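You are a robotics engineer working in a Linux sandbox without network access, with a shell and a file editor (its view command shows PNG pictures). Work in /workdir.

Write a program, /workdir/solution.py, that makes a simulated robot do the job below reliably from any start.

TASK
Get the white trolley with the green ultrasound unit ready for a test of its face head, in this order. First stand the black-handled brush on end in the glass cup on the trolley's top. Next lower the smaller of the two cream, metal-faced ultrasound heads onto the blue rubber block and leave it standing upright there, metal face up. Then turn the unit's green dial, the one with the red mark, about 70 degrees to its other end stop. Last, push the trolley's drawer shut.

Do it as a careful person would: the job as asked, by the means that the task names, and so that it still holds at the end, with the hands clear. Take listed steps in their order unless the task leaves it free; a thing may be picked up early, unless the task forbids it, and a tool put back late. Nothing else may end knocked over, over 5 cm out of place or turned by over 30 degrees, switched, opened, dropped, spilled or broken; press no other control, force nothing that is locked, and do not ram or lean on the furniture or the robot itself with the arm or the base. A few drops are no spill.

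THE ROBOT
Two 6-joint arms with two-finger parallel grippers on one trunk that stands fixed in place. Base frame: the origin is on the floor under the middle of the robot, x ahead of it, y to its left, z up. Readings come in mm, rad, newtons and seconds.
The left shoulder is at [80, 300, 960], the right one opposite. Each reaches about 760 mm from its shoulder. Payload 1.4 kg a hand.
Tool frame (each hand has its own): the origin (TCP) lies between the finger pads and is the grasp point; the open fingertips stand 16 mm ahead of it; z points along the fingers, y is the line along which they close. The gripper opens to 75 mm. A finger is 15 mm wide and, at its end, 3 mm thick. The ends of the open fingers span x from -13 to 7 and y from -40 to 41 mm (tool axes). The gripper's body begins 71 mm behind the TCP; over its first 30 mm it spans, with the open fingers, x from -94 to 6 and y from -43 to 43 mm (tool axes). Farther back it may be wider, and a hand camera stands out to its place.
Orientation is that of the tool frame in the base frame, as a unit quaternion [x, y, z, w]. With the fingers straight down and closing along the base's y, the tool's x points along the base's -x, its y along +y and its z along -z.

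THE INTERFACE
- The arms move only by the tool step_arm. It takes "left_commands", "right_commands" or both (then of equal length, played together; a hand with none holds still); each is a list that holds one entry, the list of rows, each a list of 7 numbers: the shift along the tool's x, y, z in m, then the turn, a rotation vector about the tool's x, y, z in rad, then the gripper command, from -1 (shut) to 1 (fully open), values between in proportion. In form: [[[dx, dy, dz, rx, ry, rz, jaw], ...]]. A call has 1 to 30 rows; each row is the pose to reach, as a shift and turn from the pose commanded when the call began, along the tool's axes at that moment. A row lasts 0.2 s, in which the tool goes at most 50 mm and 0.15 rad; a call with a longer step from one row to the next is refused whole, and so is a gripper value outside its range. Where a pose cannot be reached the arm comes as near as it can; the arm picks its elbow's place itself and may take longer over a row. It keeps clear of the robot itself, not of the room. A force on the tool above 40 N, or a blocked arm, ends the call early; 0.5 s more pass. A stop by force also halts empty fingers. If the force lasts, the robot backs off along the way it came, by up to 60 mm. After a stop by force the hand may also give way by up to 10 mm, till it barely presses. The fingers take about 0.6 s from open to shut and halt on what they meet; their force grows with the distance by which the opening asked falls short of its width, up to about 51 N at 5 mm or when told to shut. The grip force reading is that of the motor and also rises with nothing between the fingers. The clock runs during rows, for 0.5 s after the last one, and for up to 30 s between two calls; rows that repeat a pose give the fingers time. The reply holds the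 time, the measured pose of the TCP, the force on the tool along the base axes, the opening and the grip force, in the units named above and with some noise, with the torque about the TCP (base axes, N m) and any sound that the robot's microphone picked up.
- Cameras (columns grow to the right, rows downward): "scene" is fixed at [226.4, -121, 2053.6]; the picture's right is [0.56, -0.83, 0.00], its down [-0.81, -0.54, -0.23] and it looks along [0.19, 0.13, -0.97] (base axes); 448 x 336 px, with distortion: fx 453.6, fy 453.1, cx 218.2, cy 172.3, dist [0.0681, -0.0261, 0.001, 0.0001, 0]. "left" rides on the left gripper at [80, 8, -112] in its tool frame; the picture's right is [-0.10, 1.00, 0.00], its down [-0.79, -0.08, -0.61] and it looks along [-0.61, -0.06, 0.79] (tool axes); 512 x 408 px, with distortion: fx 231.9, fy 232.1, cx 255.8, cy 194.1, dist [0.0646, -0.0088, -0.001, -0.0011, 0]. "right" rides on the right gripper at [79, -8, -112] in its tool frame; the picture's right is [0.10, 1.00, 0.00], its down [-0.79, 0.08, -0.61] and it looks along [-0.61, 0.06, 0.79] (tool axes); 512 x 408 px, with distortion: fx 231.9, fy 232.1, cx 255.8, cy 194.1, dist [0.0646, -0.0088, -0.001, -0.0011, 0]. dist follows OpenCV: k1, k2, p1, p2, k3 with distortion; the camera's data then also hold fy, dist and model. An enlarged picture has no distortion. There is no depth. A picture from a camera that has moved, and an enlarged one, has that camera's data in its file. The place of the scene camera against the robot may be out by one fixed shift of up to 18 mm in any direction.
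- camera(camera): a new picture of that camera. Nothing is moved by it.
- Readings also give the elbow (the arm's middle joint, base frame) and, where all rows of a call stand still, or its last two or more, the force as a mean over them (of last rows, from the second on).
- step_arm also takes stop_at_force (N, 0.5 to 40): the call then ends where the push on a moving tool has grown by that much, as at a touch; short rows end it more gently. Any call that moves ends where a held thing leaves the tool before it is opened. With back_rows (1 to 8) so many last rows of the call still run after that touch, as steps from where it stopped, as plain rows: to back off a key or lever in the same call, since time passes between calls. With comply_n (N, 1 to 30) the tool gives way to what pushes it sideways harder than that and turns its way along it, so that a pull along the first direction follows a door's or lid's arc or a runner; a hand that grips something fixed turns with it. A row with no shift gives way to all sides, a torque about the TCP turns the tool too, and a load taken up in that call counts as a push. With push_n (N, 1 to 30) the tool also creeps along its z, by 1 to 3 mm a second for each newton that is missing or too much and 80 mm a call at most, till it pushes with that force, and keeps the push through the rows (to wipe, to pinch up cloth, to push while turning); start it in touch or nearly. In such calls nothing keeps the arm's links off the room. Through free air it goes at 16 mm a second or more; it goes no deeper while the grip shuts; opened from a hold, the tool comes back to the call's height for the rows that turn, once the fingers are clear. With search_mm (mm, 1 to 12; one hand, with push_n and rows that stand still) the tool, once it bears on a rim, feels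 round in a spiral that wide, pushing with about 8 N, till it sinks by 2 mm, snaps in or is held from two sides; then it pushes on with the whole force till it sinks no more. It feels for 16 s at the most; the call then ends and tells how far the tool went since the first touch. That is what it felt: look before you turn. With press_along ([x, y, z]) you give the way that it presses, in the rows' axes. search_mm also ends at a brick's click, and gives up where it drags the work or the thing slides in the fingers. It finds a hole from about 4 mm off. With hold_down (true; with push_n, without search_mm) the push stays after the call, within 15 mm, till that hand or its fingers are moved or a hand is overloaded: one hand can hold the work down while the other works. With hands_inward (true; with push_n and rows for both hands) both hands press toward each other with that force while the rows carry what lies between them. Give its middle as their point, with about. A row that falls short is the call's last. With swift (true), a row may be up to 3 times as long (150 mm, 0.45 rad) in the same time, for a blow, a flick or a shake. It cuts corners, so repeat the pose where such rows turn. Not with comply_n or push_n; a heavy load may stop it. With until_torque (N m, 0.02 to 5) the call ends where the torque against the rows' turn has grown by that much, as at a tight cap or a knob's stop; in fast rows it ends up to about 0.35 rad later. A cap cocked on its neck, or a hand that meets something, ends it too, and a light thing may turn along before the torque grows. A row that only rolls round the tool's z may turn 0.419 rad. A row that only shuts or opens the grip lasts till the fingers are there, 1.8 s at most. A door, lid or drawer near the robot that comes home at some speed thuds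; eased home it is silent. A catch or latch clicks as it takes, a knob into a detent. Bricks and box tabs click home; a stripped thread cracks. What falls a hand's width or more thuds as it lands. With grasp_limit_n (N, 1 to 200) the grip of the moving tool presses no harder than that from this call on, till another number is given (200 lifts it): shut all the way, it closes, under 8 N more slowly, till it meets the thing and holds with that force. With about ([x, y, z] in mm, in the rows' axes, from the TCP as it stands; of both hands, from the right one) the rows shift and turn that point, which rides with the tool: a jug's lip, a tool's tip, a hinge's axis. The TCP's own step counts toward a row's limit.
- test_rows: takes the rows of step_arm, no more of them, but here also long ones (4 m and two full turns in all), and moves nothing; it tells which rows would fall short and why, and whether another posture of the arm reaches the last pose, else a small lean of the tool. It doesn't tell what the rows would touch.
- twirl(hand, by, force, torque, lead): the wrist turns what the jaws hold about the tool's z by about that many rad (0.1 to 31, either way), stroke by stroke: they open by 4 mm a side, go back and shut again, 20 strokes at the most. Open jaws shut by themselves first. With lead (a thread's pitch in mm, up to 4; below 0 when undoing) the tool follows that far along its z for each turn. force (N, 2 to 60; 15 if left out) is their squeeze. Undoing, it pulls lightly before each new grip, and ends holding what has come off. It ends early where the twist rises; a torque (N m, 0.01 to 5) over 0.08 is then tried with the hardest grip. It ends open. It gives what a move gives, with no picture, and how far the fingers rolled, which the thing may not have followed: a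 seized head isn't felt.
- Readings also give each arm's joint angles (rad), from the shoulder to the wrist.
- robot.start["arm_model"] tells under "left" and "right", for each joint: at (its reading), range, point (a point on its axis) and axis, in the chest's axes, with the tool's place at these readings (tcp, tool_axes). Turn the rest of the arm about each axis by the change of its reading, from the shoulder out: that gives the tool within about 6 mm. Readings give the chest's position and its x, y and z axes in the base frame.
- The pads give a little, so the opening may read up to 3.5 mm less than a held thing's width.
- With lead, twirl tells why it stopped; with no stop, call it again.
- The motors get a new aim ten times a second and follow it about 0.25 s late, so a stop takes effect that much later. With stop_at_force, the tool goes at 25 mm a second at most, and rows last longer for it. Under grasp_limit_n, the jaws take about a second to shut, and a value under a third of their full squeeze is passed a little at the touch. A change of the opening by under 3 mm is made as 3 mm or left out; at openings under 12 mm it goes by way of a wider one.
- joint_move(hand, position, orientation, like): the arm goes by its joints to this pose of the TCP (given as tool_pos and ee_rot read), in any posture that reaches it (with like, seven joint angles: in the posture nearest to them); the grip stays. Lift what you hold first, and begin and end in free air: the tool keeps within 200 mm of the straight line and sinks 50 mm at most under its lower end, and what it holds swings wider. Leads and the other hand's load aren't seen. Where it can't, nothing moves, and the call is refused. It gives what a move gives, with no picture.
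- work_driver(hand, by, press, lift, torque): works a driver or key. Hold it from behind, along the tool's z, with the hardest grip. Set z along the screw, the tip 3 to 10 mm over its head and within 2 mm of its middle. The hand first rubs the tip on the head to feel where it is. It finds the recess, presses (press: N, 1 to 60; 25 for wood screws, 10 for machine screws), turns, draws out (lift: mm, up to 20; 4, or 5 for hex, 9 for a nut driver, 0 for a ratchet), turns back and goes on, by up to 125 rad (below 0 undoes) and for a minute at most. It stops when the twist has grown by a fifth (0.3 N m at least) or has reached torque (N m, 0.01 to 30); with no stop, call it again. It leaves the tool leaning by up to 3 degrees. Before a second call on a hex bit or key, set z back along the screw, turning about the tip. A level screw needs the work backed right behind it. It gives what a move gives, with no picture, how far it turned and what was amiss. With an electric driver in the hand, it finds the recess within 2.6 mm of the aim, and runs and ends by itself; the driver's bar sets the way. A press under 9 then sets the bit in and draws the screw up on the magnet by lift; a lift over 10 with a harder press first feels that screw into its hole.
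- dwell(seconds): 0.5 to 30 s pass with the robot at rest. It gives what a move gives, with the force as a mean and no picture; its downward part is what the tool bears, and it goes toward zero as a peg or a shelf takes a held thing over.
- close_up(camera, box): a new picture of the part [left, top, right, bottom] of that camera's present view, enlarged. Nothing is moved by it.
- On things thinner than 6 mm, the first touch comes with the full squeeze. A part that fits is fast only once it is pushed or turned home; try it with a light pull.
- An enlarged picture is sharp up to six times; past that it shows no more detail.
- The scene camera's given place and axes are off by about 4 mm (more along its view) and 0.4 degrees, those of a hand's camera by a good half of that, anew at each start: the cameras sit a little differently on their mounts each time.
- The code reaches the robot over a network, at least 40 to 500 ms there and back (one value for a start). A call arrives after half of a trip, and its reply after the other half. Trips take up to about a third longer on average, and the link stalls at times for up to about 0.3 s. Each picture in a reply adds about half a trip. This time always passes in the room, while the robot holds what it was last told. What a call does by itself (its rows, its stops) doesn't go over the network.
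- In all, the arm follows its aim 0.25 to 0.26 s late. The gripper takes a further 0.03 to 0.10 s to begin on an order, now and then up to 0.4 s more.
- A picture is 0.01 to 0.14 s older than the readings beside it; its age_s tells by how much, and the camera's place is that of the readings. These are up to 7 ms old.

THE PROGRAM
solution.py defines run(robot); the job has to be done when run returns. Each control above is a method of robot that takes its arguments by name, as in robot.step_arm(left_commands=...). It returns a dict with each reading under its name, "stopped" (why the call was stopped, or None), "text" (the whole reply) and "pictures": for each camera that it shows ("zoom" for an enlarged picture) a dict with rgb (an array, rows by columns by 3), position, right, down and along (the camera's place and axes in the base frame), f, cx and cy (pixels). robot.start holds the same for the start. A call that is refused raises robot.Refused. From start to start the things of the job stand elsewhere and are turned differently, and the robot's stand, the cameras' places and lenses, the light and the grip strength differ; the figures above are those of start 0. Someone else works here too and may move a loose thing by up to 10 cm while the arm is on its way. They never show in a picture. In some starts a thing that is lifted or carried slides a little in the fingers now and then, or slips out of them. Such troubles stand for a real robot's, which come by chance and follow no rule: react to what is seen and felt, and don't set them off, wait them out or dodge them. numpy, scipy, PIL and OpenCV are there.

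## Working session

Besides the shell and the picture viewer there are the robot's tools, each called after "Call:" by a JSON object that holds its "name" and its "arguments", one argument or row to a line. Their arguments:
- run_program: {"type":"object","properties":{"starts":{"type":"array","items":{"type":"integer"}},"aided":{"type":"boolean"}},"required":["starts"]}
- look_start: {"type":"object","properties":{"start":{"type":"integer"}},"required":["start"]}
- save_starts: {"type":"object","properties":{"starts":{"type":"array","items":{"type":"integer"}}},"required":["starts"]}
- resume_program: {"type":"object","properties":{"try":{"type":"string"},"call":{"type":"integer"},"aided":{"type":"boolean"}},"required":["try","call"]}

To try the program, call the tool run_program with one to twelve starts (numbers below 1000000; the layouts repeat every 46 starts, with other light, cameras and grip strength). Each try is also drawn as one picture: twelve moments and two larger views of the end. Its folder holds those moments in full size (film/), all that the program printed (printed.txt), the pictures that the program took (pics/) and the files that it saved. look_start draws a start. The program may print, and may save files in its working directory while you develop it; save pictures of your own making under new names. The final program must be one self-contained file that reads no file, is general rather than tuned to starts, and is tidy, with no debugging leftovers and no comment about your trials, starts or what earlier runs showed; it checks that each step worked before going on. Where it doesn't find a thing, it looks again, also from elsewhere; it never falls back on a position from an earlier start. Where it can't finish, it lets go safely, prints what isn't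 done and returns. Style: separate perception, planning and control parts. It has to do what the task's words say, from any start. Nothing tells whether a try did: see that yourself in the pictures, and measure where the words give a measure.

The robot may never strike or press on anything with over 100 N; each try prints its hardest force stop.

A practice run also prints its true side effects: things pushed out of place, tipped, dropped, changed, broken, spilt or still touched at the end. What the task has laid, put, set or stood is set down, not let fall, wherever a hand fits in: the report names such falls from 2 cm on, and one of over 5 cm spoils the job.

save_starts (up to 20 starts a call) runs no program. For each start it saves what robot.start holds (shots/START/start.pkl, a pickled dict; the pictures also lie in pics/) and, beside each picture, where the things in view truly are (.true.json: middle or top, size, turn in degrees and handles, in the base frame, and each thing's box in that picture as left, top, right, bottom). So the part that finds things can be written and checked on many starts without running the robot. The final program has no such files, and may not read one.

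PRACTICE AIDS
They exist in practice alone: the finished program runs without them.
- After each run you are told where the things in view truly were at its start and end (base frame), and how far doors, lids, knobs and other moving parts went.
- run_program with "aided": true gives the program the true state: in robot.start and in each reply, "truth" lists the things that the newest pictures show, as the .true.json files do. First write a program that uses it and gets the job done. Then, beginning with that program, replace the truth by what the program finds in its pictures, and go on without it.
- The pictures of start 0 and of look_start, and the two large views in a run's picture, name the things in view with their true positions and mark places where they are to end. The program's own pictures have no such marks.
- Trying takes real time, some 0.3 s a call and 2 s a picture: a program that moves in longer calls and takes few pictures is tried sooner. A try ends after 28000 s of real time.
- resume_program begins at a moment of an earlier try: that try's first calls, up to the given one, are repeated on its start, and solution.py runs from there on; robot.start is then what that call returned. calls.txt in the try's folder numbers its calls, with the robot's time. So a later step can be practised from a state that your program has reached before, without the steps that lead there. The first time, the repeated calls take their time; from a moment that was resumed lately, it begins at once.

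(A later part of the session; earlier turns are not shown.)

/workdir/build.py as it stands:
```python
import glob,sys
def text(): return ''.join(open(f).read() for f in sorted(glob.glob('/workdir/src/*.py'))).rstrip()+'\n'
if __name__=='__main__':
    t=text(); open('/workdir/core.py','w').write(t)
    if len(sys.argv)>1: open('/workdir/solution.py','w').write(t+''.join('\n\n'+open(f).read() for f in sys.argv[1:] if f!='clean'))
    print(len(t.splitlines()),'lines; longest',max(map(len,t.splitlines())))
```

Call:
{"name": "run_program", "arguments": {
  "starts": [7,152,172,168,174,183,24,2032],
  "aided": true
}}

```text
start 7: the program ran to its end; ended at 273 s after 134 calls; force stops 0; side effects: none; picture: runs/047_start7/film.png
truly, at the start (base frame, mm): mask brush middle [525.0, -72.0, 770.0], turned 148.0 degrees; stick cup middle [477.0, 251.0, 810.0], turned -135.0 degrees; face ultrasound head middle [378.0, 81.0, 834.0], turned -135.0 degrees; test block middle [410.0, 170.0, 783.0], turned -135.0 degrees; ultrasound unit head dial middle [660.0, -146.0, 853.0], turned to 0.0 degrees (shut 0.0, open 70.0); white trolley drawer middle [505.0, -61.0, 671.0], slid to 100.0 (shut 0.0, open 270.0); lip wands box middle [548.0, 315.0, 796.0], turned -45.0 degrees; ultrasound unit power button middle [479.0, 48.0, 857.0], slid to -0.0 (shut 0.0, open 2.0); eye shield middle [426.0, 103.0, 654.0], turned -49.0 degrees; ultrasound unit start button middle [578.0, -51.0, 857.0], slid to -0.0 (shut 0.0, open 2.0); body ultrasound head middle [598.0, 194.0, 1106.0], turned -135.0 degrees; gel pad sachet middle [556.0, -120.0, 651.0], turned -42.0 degrees; eye shield middle [379.0, 53.0, 654.0], turned -41.0 degrees; gel pad sachet middle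 [624.0, -188.0, 651.0], turned -42.0 degrees; gel pad sachet middle [489.0, -53.0, 651.0], turned -46.0 degrees; ultrasound unit middle [672.0, 42.0, 979.0], turned -45.0 degrees
truly, at the end (base frame, mm): mask brush middle [460.0, 263.0, 852.0], turned 140.0 degrees; stick cup middle [477.0, 251.0, 810.0], turned -135.0 degrees; face ultrasound head middle [413.0, 168.0, 870.0], turned -153.0 degrees; test block middle [410.0, 170.0, 783.0], turned -135.0 degrees; ultrasound unit head dial middle [660.0, -146.0, 853.0], turned to 70.0 degrees (shut 0.0, open 70.0); white trolley drawer middle [576.0, 10.0, 671.0], slid to 0.0 (shut 0.0, open 270.0); lip wands box middle [548.0, 315.0, 796.0], turned -45.0 degrees; body ultrasound head middle [598.0, 194.0, 1106.0], turned -135.0 degrees
truly, parts that move: ultrasound unit head dial turns from 0 (shut) to 70 (open) degrees: 0 at the start, 0 to 70 on the way, 70 at the end; white trolley drawer slides from 0 (shut) to 270 (open) mm: 100 at the start, 0 to 100 on the way, 0 at the end; ultrasound unit power button slides from 0 (shut) to 2 (open) mm: -0 at the start, -0 to -0 on the way, -0 at the end; ultrasound unit start button slides from 0 (shut) to 2 (open) mm: -0 at the start, -0 to -0 on the way, -0 at the end
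The job is done.
calls 134 pics 70 549s

start 152: the program ran to its end; ended at 299 s after 134 calls; force stops 0; side effects: none; picture: runs/047_start152/film.png
truly, at the start (base frame, mm): mask brush middle [596.0, -138.0, 770.0], turned 134.0 degrees; stick cup middle [489.0, 236.0, 810.0], turned -41.0 degrees; face ultrasound head middle [378.0, 81.0, 834.0], turned -135.0 degrees; test block middle [410.0, 170.0, 783.0], turned -135.0 degrees; ultrasound unit head dial middle [660.0, -146.0, 853.0], turned to 0.0 degrees (shut 0.0, open 70.0); white trolley drawer middle [505.0, -61.0, 671.0], slid to 100.0 (shut 0.0, open 270.0); lip wands box middle [548.0, 315.0, 796.0], turned -45.0 degrees; ultrasound unit power button middle [479.0, 48.0, 857.0], slid to -0.0 (shut 0.0, open 2.0); eye shield middle [426.0, 103.0, 654.0], turned -49.0 degrees; ultrasound unit start button middle [578.0, -51.0, 857.0], slid to -0.0 (shut 0.0, open 2.0); ultrasound unit cord middle [687.0, 326.0, 763.0]; body ultrasound head middle [598.0, 194.0, 1106.0], turned -135.0 degrees; gel pad sachet middle [556.0, -120.0, 651.0], turned -42.0 degrees; eye shield middle [379.0, 53.0, 654.0], turned -41.0 degrees; gel pad sachet middle [624.0, -188.0, 651.0], turned -42.0 degrees; gel pad sachet middle [489.0, -53.0, 651.0], turned -46.0 degrees
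truly, at the end (base frame, mm): mask brush middle [473.0, 248.0, 851.0], turned 137.0 degrees; stick cup middle [489.0, 236.0, 810.0], turned -40.0 degrees; face ultrasound head middle [410.0, 169.0, 870.0], turned -150.0 degrees; test block middle [410.0, 170.0, 783.0], turned -135.0 degrees; ultrasound unit head dial middle [660.0, -146.0, 853.0], turned to 69.5 degrees (shut 0.0, open 70.0); white trolley drawer middle [576.0, 10.0, 671.0], slid to 0.0 (shut 0.0, open 270.0); lip wands box middle [548.0, 315.0, 796.0], turned -45.0 degrees; body ultrasound head middle [598.0, 194.0, 1106.0], turned -135.0 degrees
truly, parts that move: ultrasound unit head dial turns from 0 (shut) to 70 (open) degrees: 0 at the start, 0 to 70 on the way, 69.5 at the end; white trolley drawer slides from 0 (shut) to 270 (open) mm: 100 at the start, 0 to 100 on the way, 0 at the end; ultrasound unit power button slides from 0 (shut) to 2 (open) mm: -0 at the start, -0 to -0 on the way, -0 at the end; ultrasound unit start button slides from 0 (shut) to 2 (open) mm: -0 at the start, -0 to -0 on the way, -0 at the end
The job is done.
calls 134 pics 67 603s

start 172: the program ran to its end; ended at 300 s after 145 calls; force stops 0; side effects: none; picture: runs/047_start172/film.png
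truly, at the start (base frame, mm): mask brush middle [557.0, -93.0, 770.0], turned 120.0 degrees; stick cup middle [477.0, 251.0, 810.0], turned -135.0 degrees; face ultrasound head middle [378.0, 81.0, 834.0], turned -135.0 degrees; test block middle [410.0, 170.0, 783.0], turned -135.0 degrees; ultrasound unit head dial middle [660.0, -146.0, 853.0], turned to 0.0 degrees (shut 0.0, open 70.0); white trolley drawer middle [505.0, -61.0, 671.0], slid to 100.0 (shut 0.0, open 270.0); lip wands box middle [548.0, 315.0, 796.0], turned -45.0 degrees; ultrasound unit power button middle [479.0, 48.0, 857.0], slid to -0.0 (shut 0.0, open 2.0); eye shield middle [426.0, 103.0, 654.0], turned -49.0 degrees; ultrasound unit start button middle [578.0, -51.0, 857.0], slid to -0.0 (shut 0.0, open 2.0); body ultrasound head middle [598.0, 194.0, 1106.0], turned -135.0 degrees; gel pad sachet middle [556.0, -120.0, 651.0], turned -42.0 degrees; eye shield middle [379.0, 53.0, 654.0], turned -41.0 degrees; gel pad sachet middle [624.0, -188.0, 651.0], turned -42.0 degrees; gel pad sachet middle [489.0, -53.0, 651.0], turned -46.0 degrees; ultrasound unit middle [672.0, 42.0, 979.0], turned -45.0 degrees
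truly, at the end (base frame, mm): mask brush middle [493.0, 263.0, 850.0], turned 27.0 degrees; stick cup middle [478.0, 251.0, 810.0], turned -135.0 degrees; face ultrasound head middle [412.0, 172.0, 870.0], turned -135.0 degrees; test block middle [410.0, 170.0, 783.0], turned -135.0 degrees; ultrasound unit head dial middle [660.0, -146.0, 853.0], turned to 69.9 degrees (shut 0.0, open 70.0); white trolley drawer middle [576.0, 10.0, 671.0], slid to -0.0 (shut 0.0, open 270.0); lip wands box middle [548.0, 315.0, 796.0], turned -45.0 degrees; body ultrasound head middle [598.0, 194.0, 1106.0], turned -135.0 degrees
truly, parts that move: ultrasound unit head dial turns from 0 (shut) to 70 (open) degrees: 0 at the start, 0 to 70 on the way, 69.9 at the end; white trolley drawer slides from 0 (shut) to 270 (open) mm: 100 at the start, -0 to 100 on the way, -0 at the end; ultrasound unit power button slides from 0 (shut) to 2 (open) mm: -0 at the start, -0 to -0 on the way, -0 at the end; ultrasound unit start button slides from 0 (shut) to 2 (open) mm: -0 at the start, -0 to -0 on the way, -0 at the end
The job is done.
calls 145 pics 67 620s

start 168: the program ran to its end; ended at 301 s after 144 calls; force stops 0; side effects: none; picture: runs/047_start168/film.png
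truly, at the start (base frame, mm): mask brush middle [476.0, -27.0, 770.0], turned 131.0 degrees; stick cup middle [478.0, 242.0, 810.0], turned 123.0 degrees; face ultrasound head middle [378.0, 81.0, 834.0], turned -135.0 degrees; test block middle [410.0, 170.0, 783.0], turned -135.0 degrees; ultrasound unit head dial middle [660.0, -146.0, 853.0], turned to 0.0 degrees (shut 0.0, open 70.0); white trolley drawer middle [505.0, -61.0, 671.0], slid to 100.0 (shut 0.0, open 270.0); lip wands box middle [548.0, 315.0, 796.0], turned -45.0 degrees; ultrasound unit power button middle [479.0, 48.0, 857.0], slid to -0.0 (shut 0.0, open 2.0); eye shield middle [426.0, 103.0, 654.0], turned -49.0 degrees; ultrasound unit start button middle [578.0, -51.0, 857.0], slid to -0.0 (shut 0.0, open 2.0); ultrasound unit cord middle [687.0, 326.0, 763.0]; body ultrasound head middle [598.0, 194.0, 1106.0], turned -135.0 degrees; gel pad sachet middle [556.0, -120.0, 651.0], turned -42.0 degrees; eye shield middle [379.0, 53.0, 654.0], turned -41.0 degrees; gel pad sachet middle [624.0, -188.0, 651.0], turned -42.0 degrees; gel pad sachet middle [489.0, -53.0, 651.0], turned -46.0 degrees
truly, at the end (base frame, mm): mask brush middle [487.0, 259.0, 850.0], turned 66.0 degrees; stick cup middle [478.0, 242.0, 810.0], turned 123.0 degrees; face ultrasound head middle [410.0, 166.0, 870.0], turned -150.0 degrees; test block middle [410.0, 170.0, 783.0], turned -135.0 degrees; ultrasound unit head dial middle [660.0, -146.0, 853.0], turned to 69.9 degrees (shut 0.0, open 70.0); white trolley drawer middle [576.0, 10.0, 671.0], slid to -0.0 (shut 0.0, open 270.0); lip wands box middle [548.0, 315.0, 796.0], turned -45.0 degrees; body ultrasound head middle [598.0, 194.0, 1106.0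], turned -135.0 degrees
truly, parts that move: ultrasound unit head dial turns from 0 (shut) to 70 (open) degrees: 0 at the start, 0 to 70 on the way, 69.9 at the end; white trolley drawer slides from 0 (shut) to 270 (open) mm: 100 at the start, -0 to 100 on the way, -0 at the end; ultrasound unit power button slides from 0 (shut) to 2 (open) mm: -0 at the start, -0 to -0 on the way, -0 at the end; ultrasound unit start button slides from 0 (shut) to 2 (open) mm: -0 at the start, -0 to -0 on the way, -0 at the end
The job is done.
calls 144 pics 66 619s

start 174: the program ran to its end; ended at 443 s after 200 calls; force stops 0; side effects: none; picture: runs/047_start174/film.png
truly, at the start (base frame, mm): mask brush middle [574.0, -178.0, 770.0], turned -39.0 degrees; stick cup middle [491.0, 173.0, 810.0], turned 47.0 degrees; face ultrasound head middle [421.0, -30.0, 834.0], turned 139.0 degrees; test block middle [410.0, 99.0, 783.0], turned -135.0 degrees; ultrasound unit head dial middle [660.0, -217.0, 853.0], turned to 0.0 degrees (shut 0.0, open 70.0); white trolley drawer middle [505.0, -131.0, 671.0], slid to 100.0 (shut 0.0, open 270.0); lip wands box middle [548.0, 244.0, 796.0], turned -45.0 degrees; ultrasound unit start button middle [578.0, -122.0, 857.0], slid to -0.0 (shut 0.0, open 2.0); ultrasound unit power button middle [479.0, -23.0, 857.0], slid to -0.0 (shut 0.0, open 2.0); gel pad sachet middle [556.0, -191.0, 651.0], turned -42.0 degrees; gel pad sachet middle [489.0, -124.0, 651.0], turned -46.0 degrees; ultrasound unit cord middle [687.0, 255.0, 763.0]; gel pad sachet middle [624.0, -259.0, 651.0], turned -42.0 degrees; eye shield middle [426.0, 32.0, 654.0], turned -49.0 degrees; body ultrasound head middle [598.0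, 124.0, 1106.0], turned -135.0 degrees; eye shield middle [379.0, -18.0, 654.0], turned -41.0 degrees
truly, at the end (base frame, mm): mask brush middle [507.0, 184.0, 849.0], turned 36.0 degrees; stick cup middle [491.0, 173.0, 810.0], turned 47.0 degrees; face ultrasound head middle [412.0, 99.0, 870.0], turned 109.0 degrees; test block middle [410.0, 99.0, 783.0], turned -135.0 degrees; ultrasound unit head dial middle [660.0, -217.0, 853.0], turned to 70.0 degrees (shut 0.0, open 70.0); white trolley drawer middle [576.0, -61.0, 671.0], slid to -0.0 (shut 0.0, open 270.0); lip wands box middle [548.0, 244.0, 796.0], turned -45.0 degrees; body ultrasound head middle [598.0, 124.0, 1106.0], turned -135.0 degrees
truly, parts that move: ultrasound unit head dial turns from 0 (shut) to 70 (open) degrees: 0 at the start, 0 to 70 on the way, 70 at the end; white trolley drawer slides from 0 (shut) to 270 (open) mm: 100 at the start, -0 to 100 on the way, -0 at the end; ultrasound unit start button slides from 0 (shut) to 2 (open) mm: -0 at the start, -0 to -0 on the way, -0 at the end; ultrasound unit power button slides from 0 (shut) to 2 (open) mm: -0 at the start, -0 to -0 on the way, -0 at the end
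Setback: the brush is not where it was
The job is done.
calls 200 pics 97 831s

start 183: the program ran to its end; ended at 512 s after 203 calls; force stops 0; side effects: none; picture: runs/047_start183/film.png
truly, at the start (base frame, mm): mask brush middle [546.0, -87.0, 770.0], turned -45.0 degrees; stick cup middle [481.0, 262.0, 810.0], turned 150.0 degrees; face ultrasound head middle [425.0, 32.0, 834.0], turned 62.0 degrees; test block middle [410.0, 170.0, 783.0], turned -135.0 degrees; ultrasound unit head dial middle [660.0, -146.0, 853.0], turned to 0.0 degrees (shut 0.0, open 70.0); white trolley drawer middle [505.0, -61.0, 671.0], slid to 100.0 (shut 0.0, open 270.0); lip wands box middle [548.0, 315.0, 796.0], turned -45.0 degrees; ultrasound unit power button middle [479.0, 48.0, 857.0], slid to -0.0 (shut 0.0, open 2.0); eye shield middle [426.0, 103.0, 654.0], turned -49.0 degrees; ultrasound unit start button middle [578.0, -51.0, 857.0], slid to -0.0 (shut 0.0, open 2.0); body ultrasound head middle [598.0, 194.0, 1106.0], turned -135.0 degrees; gel pad sachet middle [556.0, -120.0, 651.0], turned -42.0 degrees; eye shield middle [379.0, 53.0, 654.0], turned -41.0 degrees; gel pad sachet middle [624.0, -188.0, 651.0], turned -42.0 degrees; gel pad sachet middle [489.0, -53.0, 651.0], turned -46.0 degrees; ultrasound unit middle [672.0, 42.0, 979.0], turned -45.0 degrees
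truly, at the end (base frame, mm): mask brush middle [490.0, 279.0, 849.0], turned 69.0 degrees; stick cup middle [481.0, 262.0, 810.0], turned 150.0 degrees; face ultrasound head middle [411.0, 165.0, 870.0], turned 31.0 degrees; test block middle [410.0, 170.0, 783.0], turned -135.0 degrees; ultrasound unit head dial middle [660.0, -146.0, 853.0], turned to 70.0 degrees (shut 0.0, open 70.0); white trolley drawer middle [576.0, 10.0, 671.0], slid to 0.0 (shut 0.0, open 270.0); lip wands box middle [548.0, 315.0, 796.0], turned -45.0 degrees; body ultrasound head middle [598.0, 194.0, 1106.0], turned -135.0 degrees
truly, parts that move: ultrasound unit head dial turns from 0 (shut) to 70 (open) degrees: 0 at the start, 0 to 70 on the way, 70 at the end; white trolley drawer slides from 0 (shut) to 270 (open) mm: 100 at the start, 0 to 100 on the way, 0 at the end; ultrasound unit power button slides from 0 (shut) to 2 (open) mm: -0 at the start, -0 to -0 on the way, -0 at the end; ultrasound unit start button slides from 0 (shut) to 2 (open) mm: -0 at the start, -0 to -0 on the way, -0 at the end
Setback: the brush is not where it was
The job is done.
calls 203 pics 104 907s

start 24: the program ran to its end; ended at 298 s after 134 calls; force stops 0; side effects: none; picture: runs/047_start24/film.png
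truly, at the start (base frame, mm): mask brush middle [640.0, 275.0, 770.0], turned 6.0 degrees; stick cup middle [425.0, 459.0, 810.0], turned 180.0 degrees; face ultrasound head middle [460.0, 275.0, 834.0], turned -90.0 degrees; test block middle [420.0, 360.0, 783.0], turned -90.0 degrees; ultrasound unit head dial middle [820.0, 314.0, 853.0], turned to 0.0 degrees (shut 0.0, open 70.0); white trolley drawer middle [650.0, 264.0, 671.0], slid to 100.0 (shut 0.0, open 270.0); ultrasound unit power button middle [555.0, 323.0, 857.0], slid to -0.0 (shut 0.0, open 2.0); eye shield middle [479.0, 324.0, 654.0], turned -4.0 degrees; eye shield middle [481.0, 256.0, 654.0], turned 4.0 degrees; lip wands box middle [415.0, 560.0, 796.0], turned 0.0 degrees; ultrasound unit start button middle [695.0, 323.0, 857.0], slid to -0.0 (shut 0.0, open 2.0); body ultrasound head middle [535.0, 510.0, 1106.0], turned -90.0 degrees; gel pad sachet middle [634.0, 259.0, 651.0], turned -1.0 degrees; gel pad sachet middle [635.0, 394.0, 651.0], turned -1.0 degrees; ultrasound unit middle [695.0, 455.0, 979.0], turned 0.0 degrees; skin prep bottle middle [405.0, 375.0, 481.0], turned -42.0 degrees
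truly, at the end (base frame, mm): mask brush middle [418.0, 475.0, 848.0], turned -64.0 degrees; stick cup middle [425.0, 459.0, 810.0], turned 180.0 degrees; face ultrasound head middle [424.0, 359.0, 870.0], turned -105.0 degrees; test block middle [420.0, 360.0, 783.0], turned -90.0 degrees; ultrasound unit head dial middle [820.0, 314.0, 853.0], turned to 69.2 degrees (shut 0.0, open 70.0); white trolley drawer middle [650.0, 364.0, 671.0], slid to -0.0 (shut 0.0, open 270.0); body ultrasound head middle [535.0, 510.0, 1106.0], turned -90.0 degrees; lip wands box middle [415.0, 560.0, 796.0], turned 0.0 degrees; ultrasound unit power button middle [555.0, 323.0, 857.0], slid to -0.0 (shut 0.0, open 2.0)
truly, parts that move: ultrasound unit head dial turns from 0 (shut) to 70 (open) degrees: 0 at the start, 0 to 70 on the way, 69.2 at the end; white trolley drawer slides from 0 (shut) to 270 (open) mm: 100 at the start, -0 to 100 on the way, -0 at the end; ultrasound unit power button slides from 0 (shut) to 2 (open) mm: -0 at the start, -0 to -0 on the way, -0 at the end; ultrasound unit start button slides from 0 (shut) to 2 (open) mm: -0 at the start, -0 to -0 on the way, -0 at the end
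The job is done.
calls 134 pics 61 598s

start 2032: the program ran to its end; ended at 299 s after 125 calls; force stops 0; side effects: none; picture: runs/047_start2032/film.png
truly, at the start (base frame, mm): mask brush middle [546.0, -157.0, 770.0], turned -45.0 degrees; stick cup middle [495.0, 167.0, 810.0], turned -83.0 degrees; face ultrasound head middle [378.0, 11.0, 834.0], turned -135.0 degrees; test block middle [410.0, 99.0, 783.0], turned -135.0 degrees; white trolley drawer middle [505.0, -131.0, 671.0], slid to 100.0 (shut 0.0, open 270.0); lip wands box middle [548.0, 244.0, 796.0], turned -45.0 degrees; ultrasound unit start button middle [578.0, -122.0, 857.0], slid to -0.0 (shut 0.0, open 2.0); gel pad sachet middle [556.0, -191.0, 651.0], turned -42.0 degrees; gel pad sachet middle [489.0, -124.0, 651.0], turned -46.0 degrees; ultrasound unit cord middle [687.0, 255.0, 763.0]; gel pad sachet middle [624.0, -259.0, 651.0], turned -42.0 degrees; eye shield middle [426.0, 32.0, 654.0], turned -49.0 degrees; body ultrasound head middle [598.0, 124.0, 1106.0], turned -135.0 degrees; eye shield middle [379.0, -18.0, 654.0], turned -41.0 degrees; ultrasound unit middle [672.0, -28.0, 979.0], turned -45.0 degrees; gel pad sachet middle [653.0, -98.0, 651.0], turned -44.0 degrees
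truly, at the end (base frame, mm): mask brush middle [513.0, 174.0, 851.0], turned 13.0 degrees; stick cup middle [495.0, 167.0, 810.0], turned -83.0 degrees; face ultrasound head middle [411.0, 98.0, 870.0], turned -150.0 degrees; test block middle [410.0, 99.0, 783.0], turned -135.0 degrees; ultrasound unit head dial middle [660.0, -217.0, 853.0], turned to 70.0 degrees (shut 0.0, open 70.0); white trolley drawer middle [576.0, -61.0, 671.0], slid to 0.0 (shut 0.0, open 270.0); lip wands box middle [548.0, 244.0, 796.0], turned -45.0 degrees; body ultrasound head middle [598.0, 124.0, 1106.0], turned -135.0 degrees
truly, parts that move: white trolley drawer slides from 0 (shut) to 270 (open) mm: 100 at the start, 0 to 100 on the way, 0 at the end; ultrasound unit start button slides from 0 (shut) to 2 (open) mm: -0 at the start, -0 to -0 on the way, -0 at the end; ultrasound unit head dial turns from 0 (shut) to 70 (open) degrees: 0 at the start, 0 to 70 on the way, 70 at the end; ultrasound unit power button slides from 0 (shut) to 2 (open) mm: -0 at the start, -0 to -0 on the way, -0 at the end
The job is done.
calls 125 pics 63 597s
```

```bash
cd /workdir && for s in 7 152 172 168 174 183 24 2032; do d=$(ls -d runs/*start$s | tail -1); echo $d; sed '/pinch_brush/q' $d/log.txt | grep "TRUE mask" | sed 's/.*brush (//' | tr -d ' ' | tr '\n' ' '; echo; sed '/find_standing/q' $d/log.txt | grep "find_held\|review_hold" | sed -e 's/  */ /g' | cut -c1-120; done
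```

```text
runs/047_start7
(22,6,770),193,0) (23,2,770),196,0) (25,-4,774),191,14) (16,-7,843),192,16) 
[53] find_held Match(v[3.11, 0.25, -1.42, 0.01] z887 s[99 21 99 44] f[92 67 95 83] e4177) 4.3s
[53] review_hold n3 est [-257.9 196. 972.5] err [ 1.1 2. -2.5] 4.4s
runs/047_start152
(119,10,770),179,0) (117,8,771),179,11) (92,4,828),179,10) 
[50] find_held Match(v[0.68, -0.15, -0.01, -0.0] z882 s[80 32 99 34] f[84 77 99 84] e956) 8.3s
[50] review_hold n4 est [-256.5 199.3 964.3] err [-0.5 1.3 -0.7] 8.7s
runs/047_start172
(59,14,770),165,0) (60,18,770),167,0) (59,17,770),167,0) (59,16,772),165,16) (54,4,839),165,15) 
[65] find_held Match(v[3.48, 0.67, -0.52, 0.02] z886 s[95 15 12 51] f[91 99 61 83] e3898) 10.8s
[65] review_hold n3 est [-233.4 212.4 971. ] err [-0.4 -1.6 -4. ] 11.3s
runs/047_start168
(-45,4,770),176,0) (-45,8,770),179,0) (-45,6,772),176,16) (-47,-6,838),176,16) 
[67] find_held Match(v[0.1, 0.62, -0.0, -0.03] z888 s[96 25 99 50] f[92 76 99 83] e4101) 4.9s
[67] review_hold n3 est [-242.6 214.3 973.4] err [ 0.4 2.3 -2.6] 4.9s
runs/047_start174
(82,16,770),6,0) (163,59,770),7,0) (163,62,770),4,0) (163,62,771),4,7) (163,28,770),4,0) (163,27,770),4,0) (163,32,770),3,0) (162,30,772),4,26) (153,9,834),4,25) 
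[121] find_held Match(v[0.83, 1.03, 2.89, 0.01] z886 s[69 13 38 37] f[99 99 72 84] e2650) 2.9s
[121] review_hold n3 est [-226.5 223.4 971.4] err [ 0.5 2.4 -3.6] 3.1s
runs/047_start183
(47,11,770),0,0) (84,74,770),0,0) (85,74,772),1,1) (85,74,774),1,5) (85,62,772),2,90) (84,63,772),2,88) (83,28,772),2,90) (81,26,772),2,90) (81,30,772),4,90) (82,28,776),3,117) (80,9,839),3,116) 
[126] find_held Match(v[6.46, 0.84, 2.88, 0.0] z884 s[99 37 72 58] f[94 82 89 82] e4222) 3.0s
[126] review_hold n3 est [-243.6 225.1 969.5] err [ 1.4 0.1 -3.5] 3.1s
runs/047_start24
(-10,11,770),6,0) (-9,10,770),6,0) (-12,21,771),20,10) (-23,11,840),21,10) 
[44] find_held Match(v[1.15, -1.12, 3.88, -0.0] z1049 s[42 99 99 23] f[91 65 99 66] e1486) 2.5s
[44] review_hold n3 est [-236.1 212.6 964. ] err [ 0.9 5.6 -0. ] 2.7s
runs/047_start2032
(47,11,770),0,0) (48,11,770),1,0) (47,12,772),0,21) (50,-4,834),0,20) 
[45] find_held Match(v[0.97, -0.18, 5.3, 0.0] z880 s[76 29 17 42] f[98 63 76 80] e2838) 7.0s
[45] review_hold n3 est [-210.5 218.1 964.7] err [-0.5 1.1 -4.3] 7.3s
```

```bash
cd /workdir && python build.py clean && cp solution.py good_v2.py && wc solution.py && python -m pyflakes solution.py; grep -n -i "truth\|open(\|pickle\|debug\|imwrite\|\.save" solution.py; head -40 solution.py
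```

```text
2202 lines; longest 120
  2202  14464 117852 solution.py
"""Gets the ultrasound trolley ready: brush into the cup, face head onto the block, dial turned, drawer shut.

Lengths are in mm, angles in rad. All work is done in the trolley's frame: x runs along its front from left to
right, y from its front to its back, z up from the floor. Parts: geometry, models, perception, planning, control, job.
"""
import copy
from collections import namedtuple

import cv2
import numpy as np
from scipy.linalg import block_diag
from scipy.sparse.csgraph import dijkstra
from scipy.spatial.transform import Rotation

# ======================================================================================================================
# Geometry
# ======================================================================================================================

X, Y, Z = 0, 1, 2
UP, FRONT = np.array([0., 0., 1.]), np.array([0., -1., 0.])
DEG = np.pi / 180


def unit(v):
    v = np.asarray(v, float)
    return v / (np.linalg.norm(v, axis=-1, keepdims=True) + 1e-12)


def length(v):
    return np.linalg.norm(v, axis=-1)


def vectors(x, y, z):
    return np.stack(np.broadcast_arrays(x, y, z), -1).astype(float)


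def grid(*axes):
    return np.stack(np.meshgrid(*axes, indexing='ij'), -1).reshape(-1, len(axes)).astype(float)
python3.13: No module named pyflakes
```

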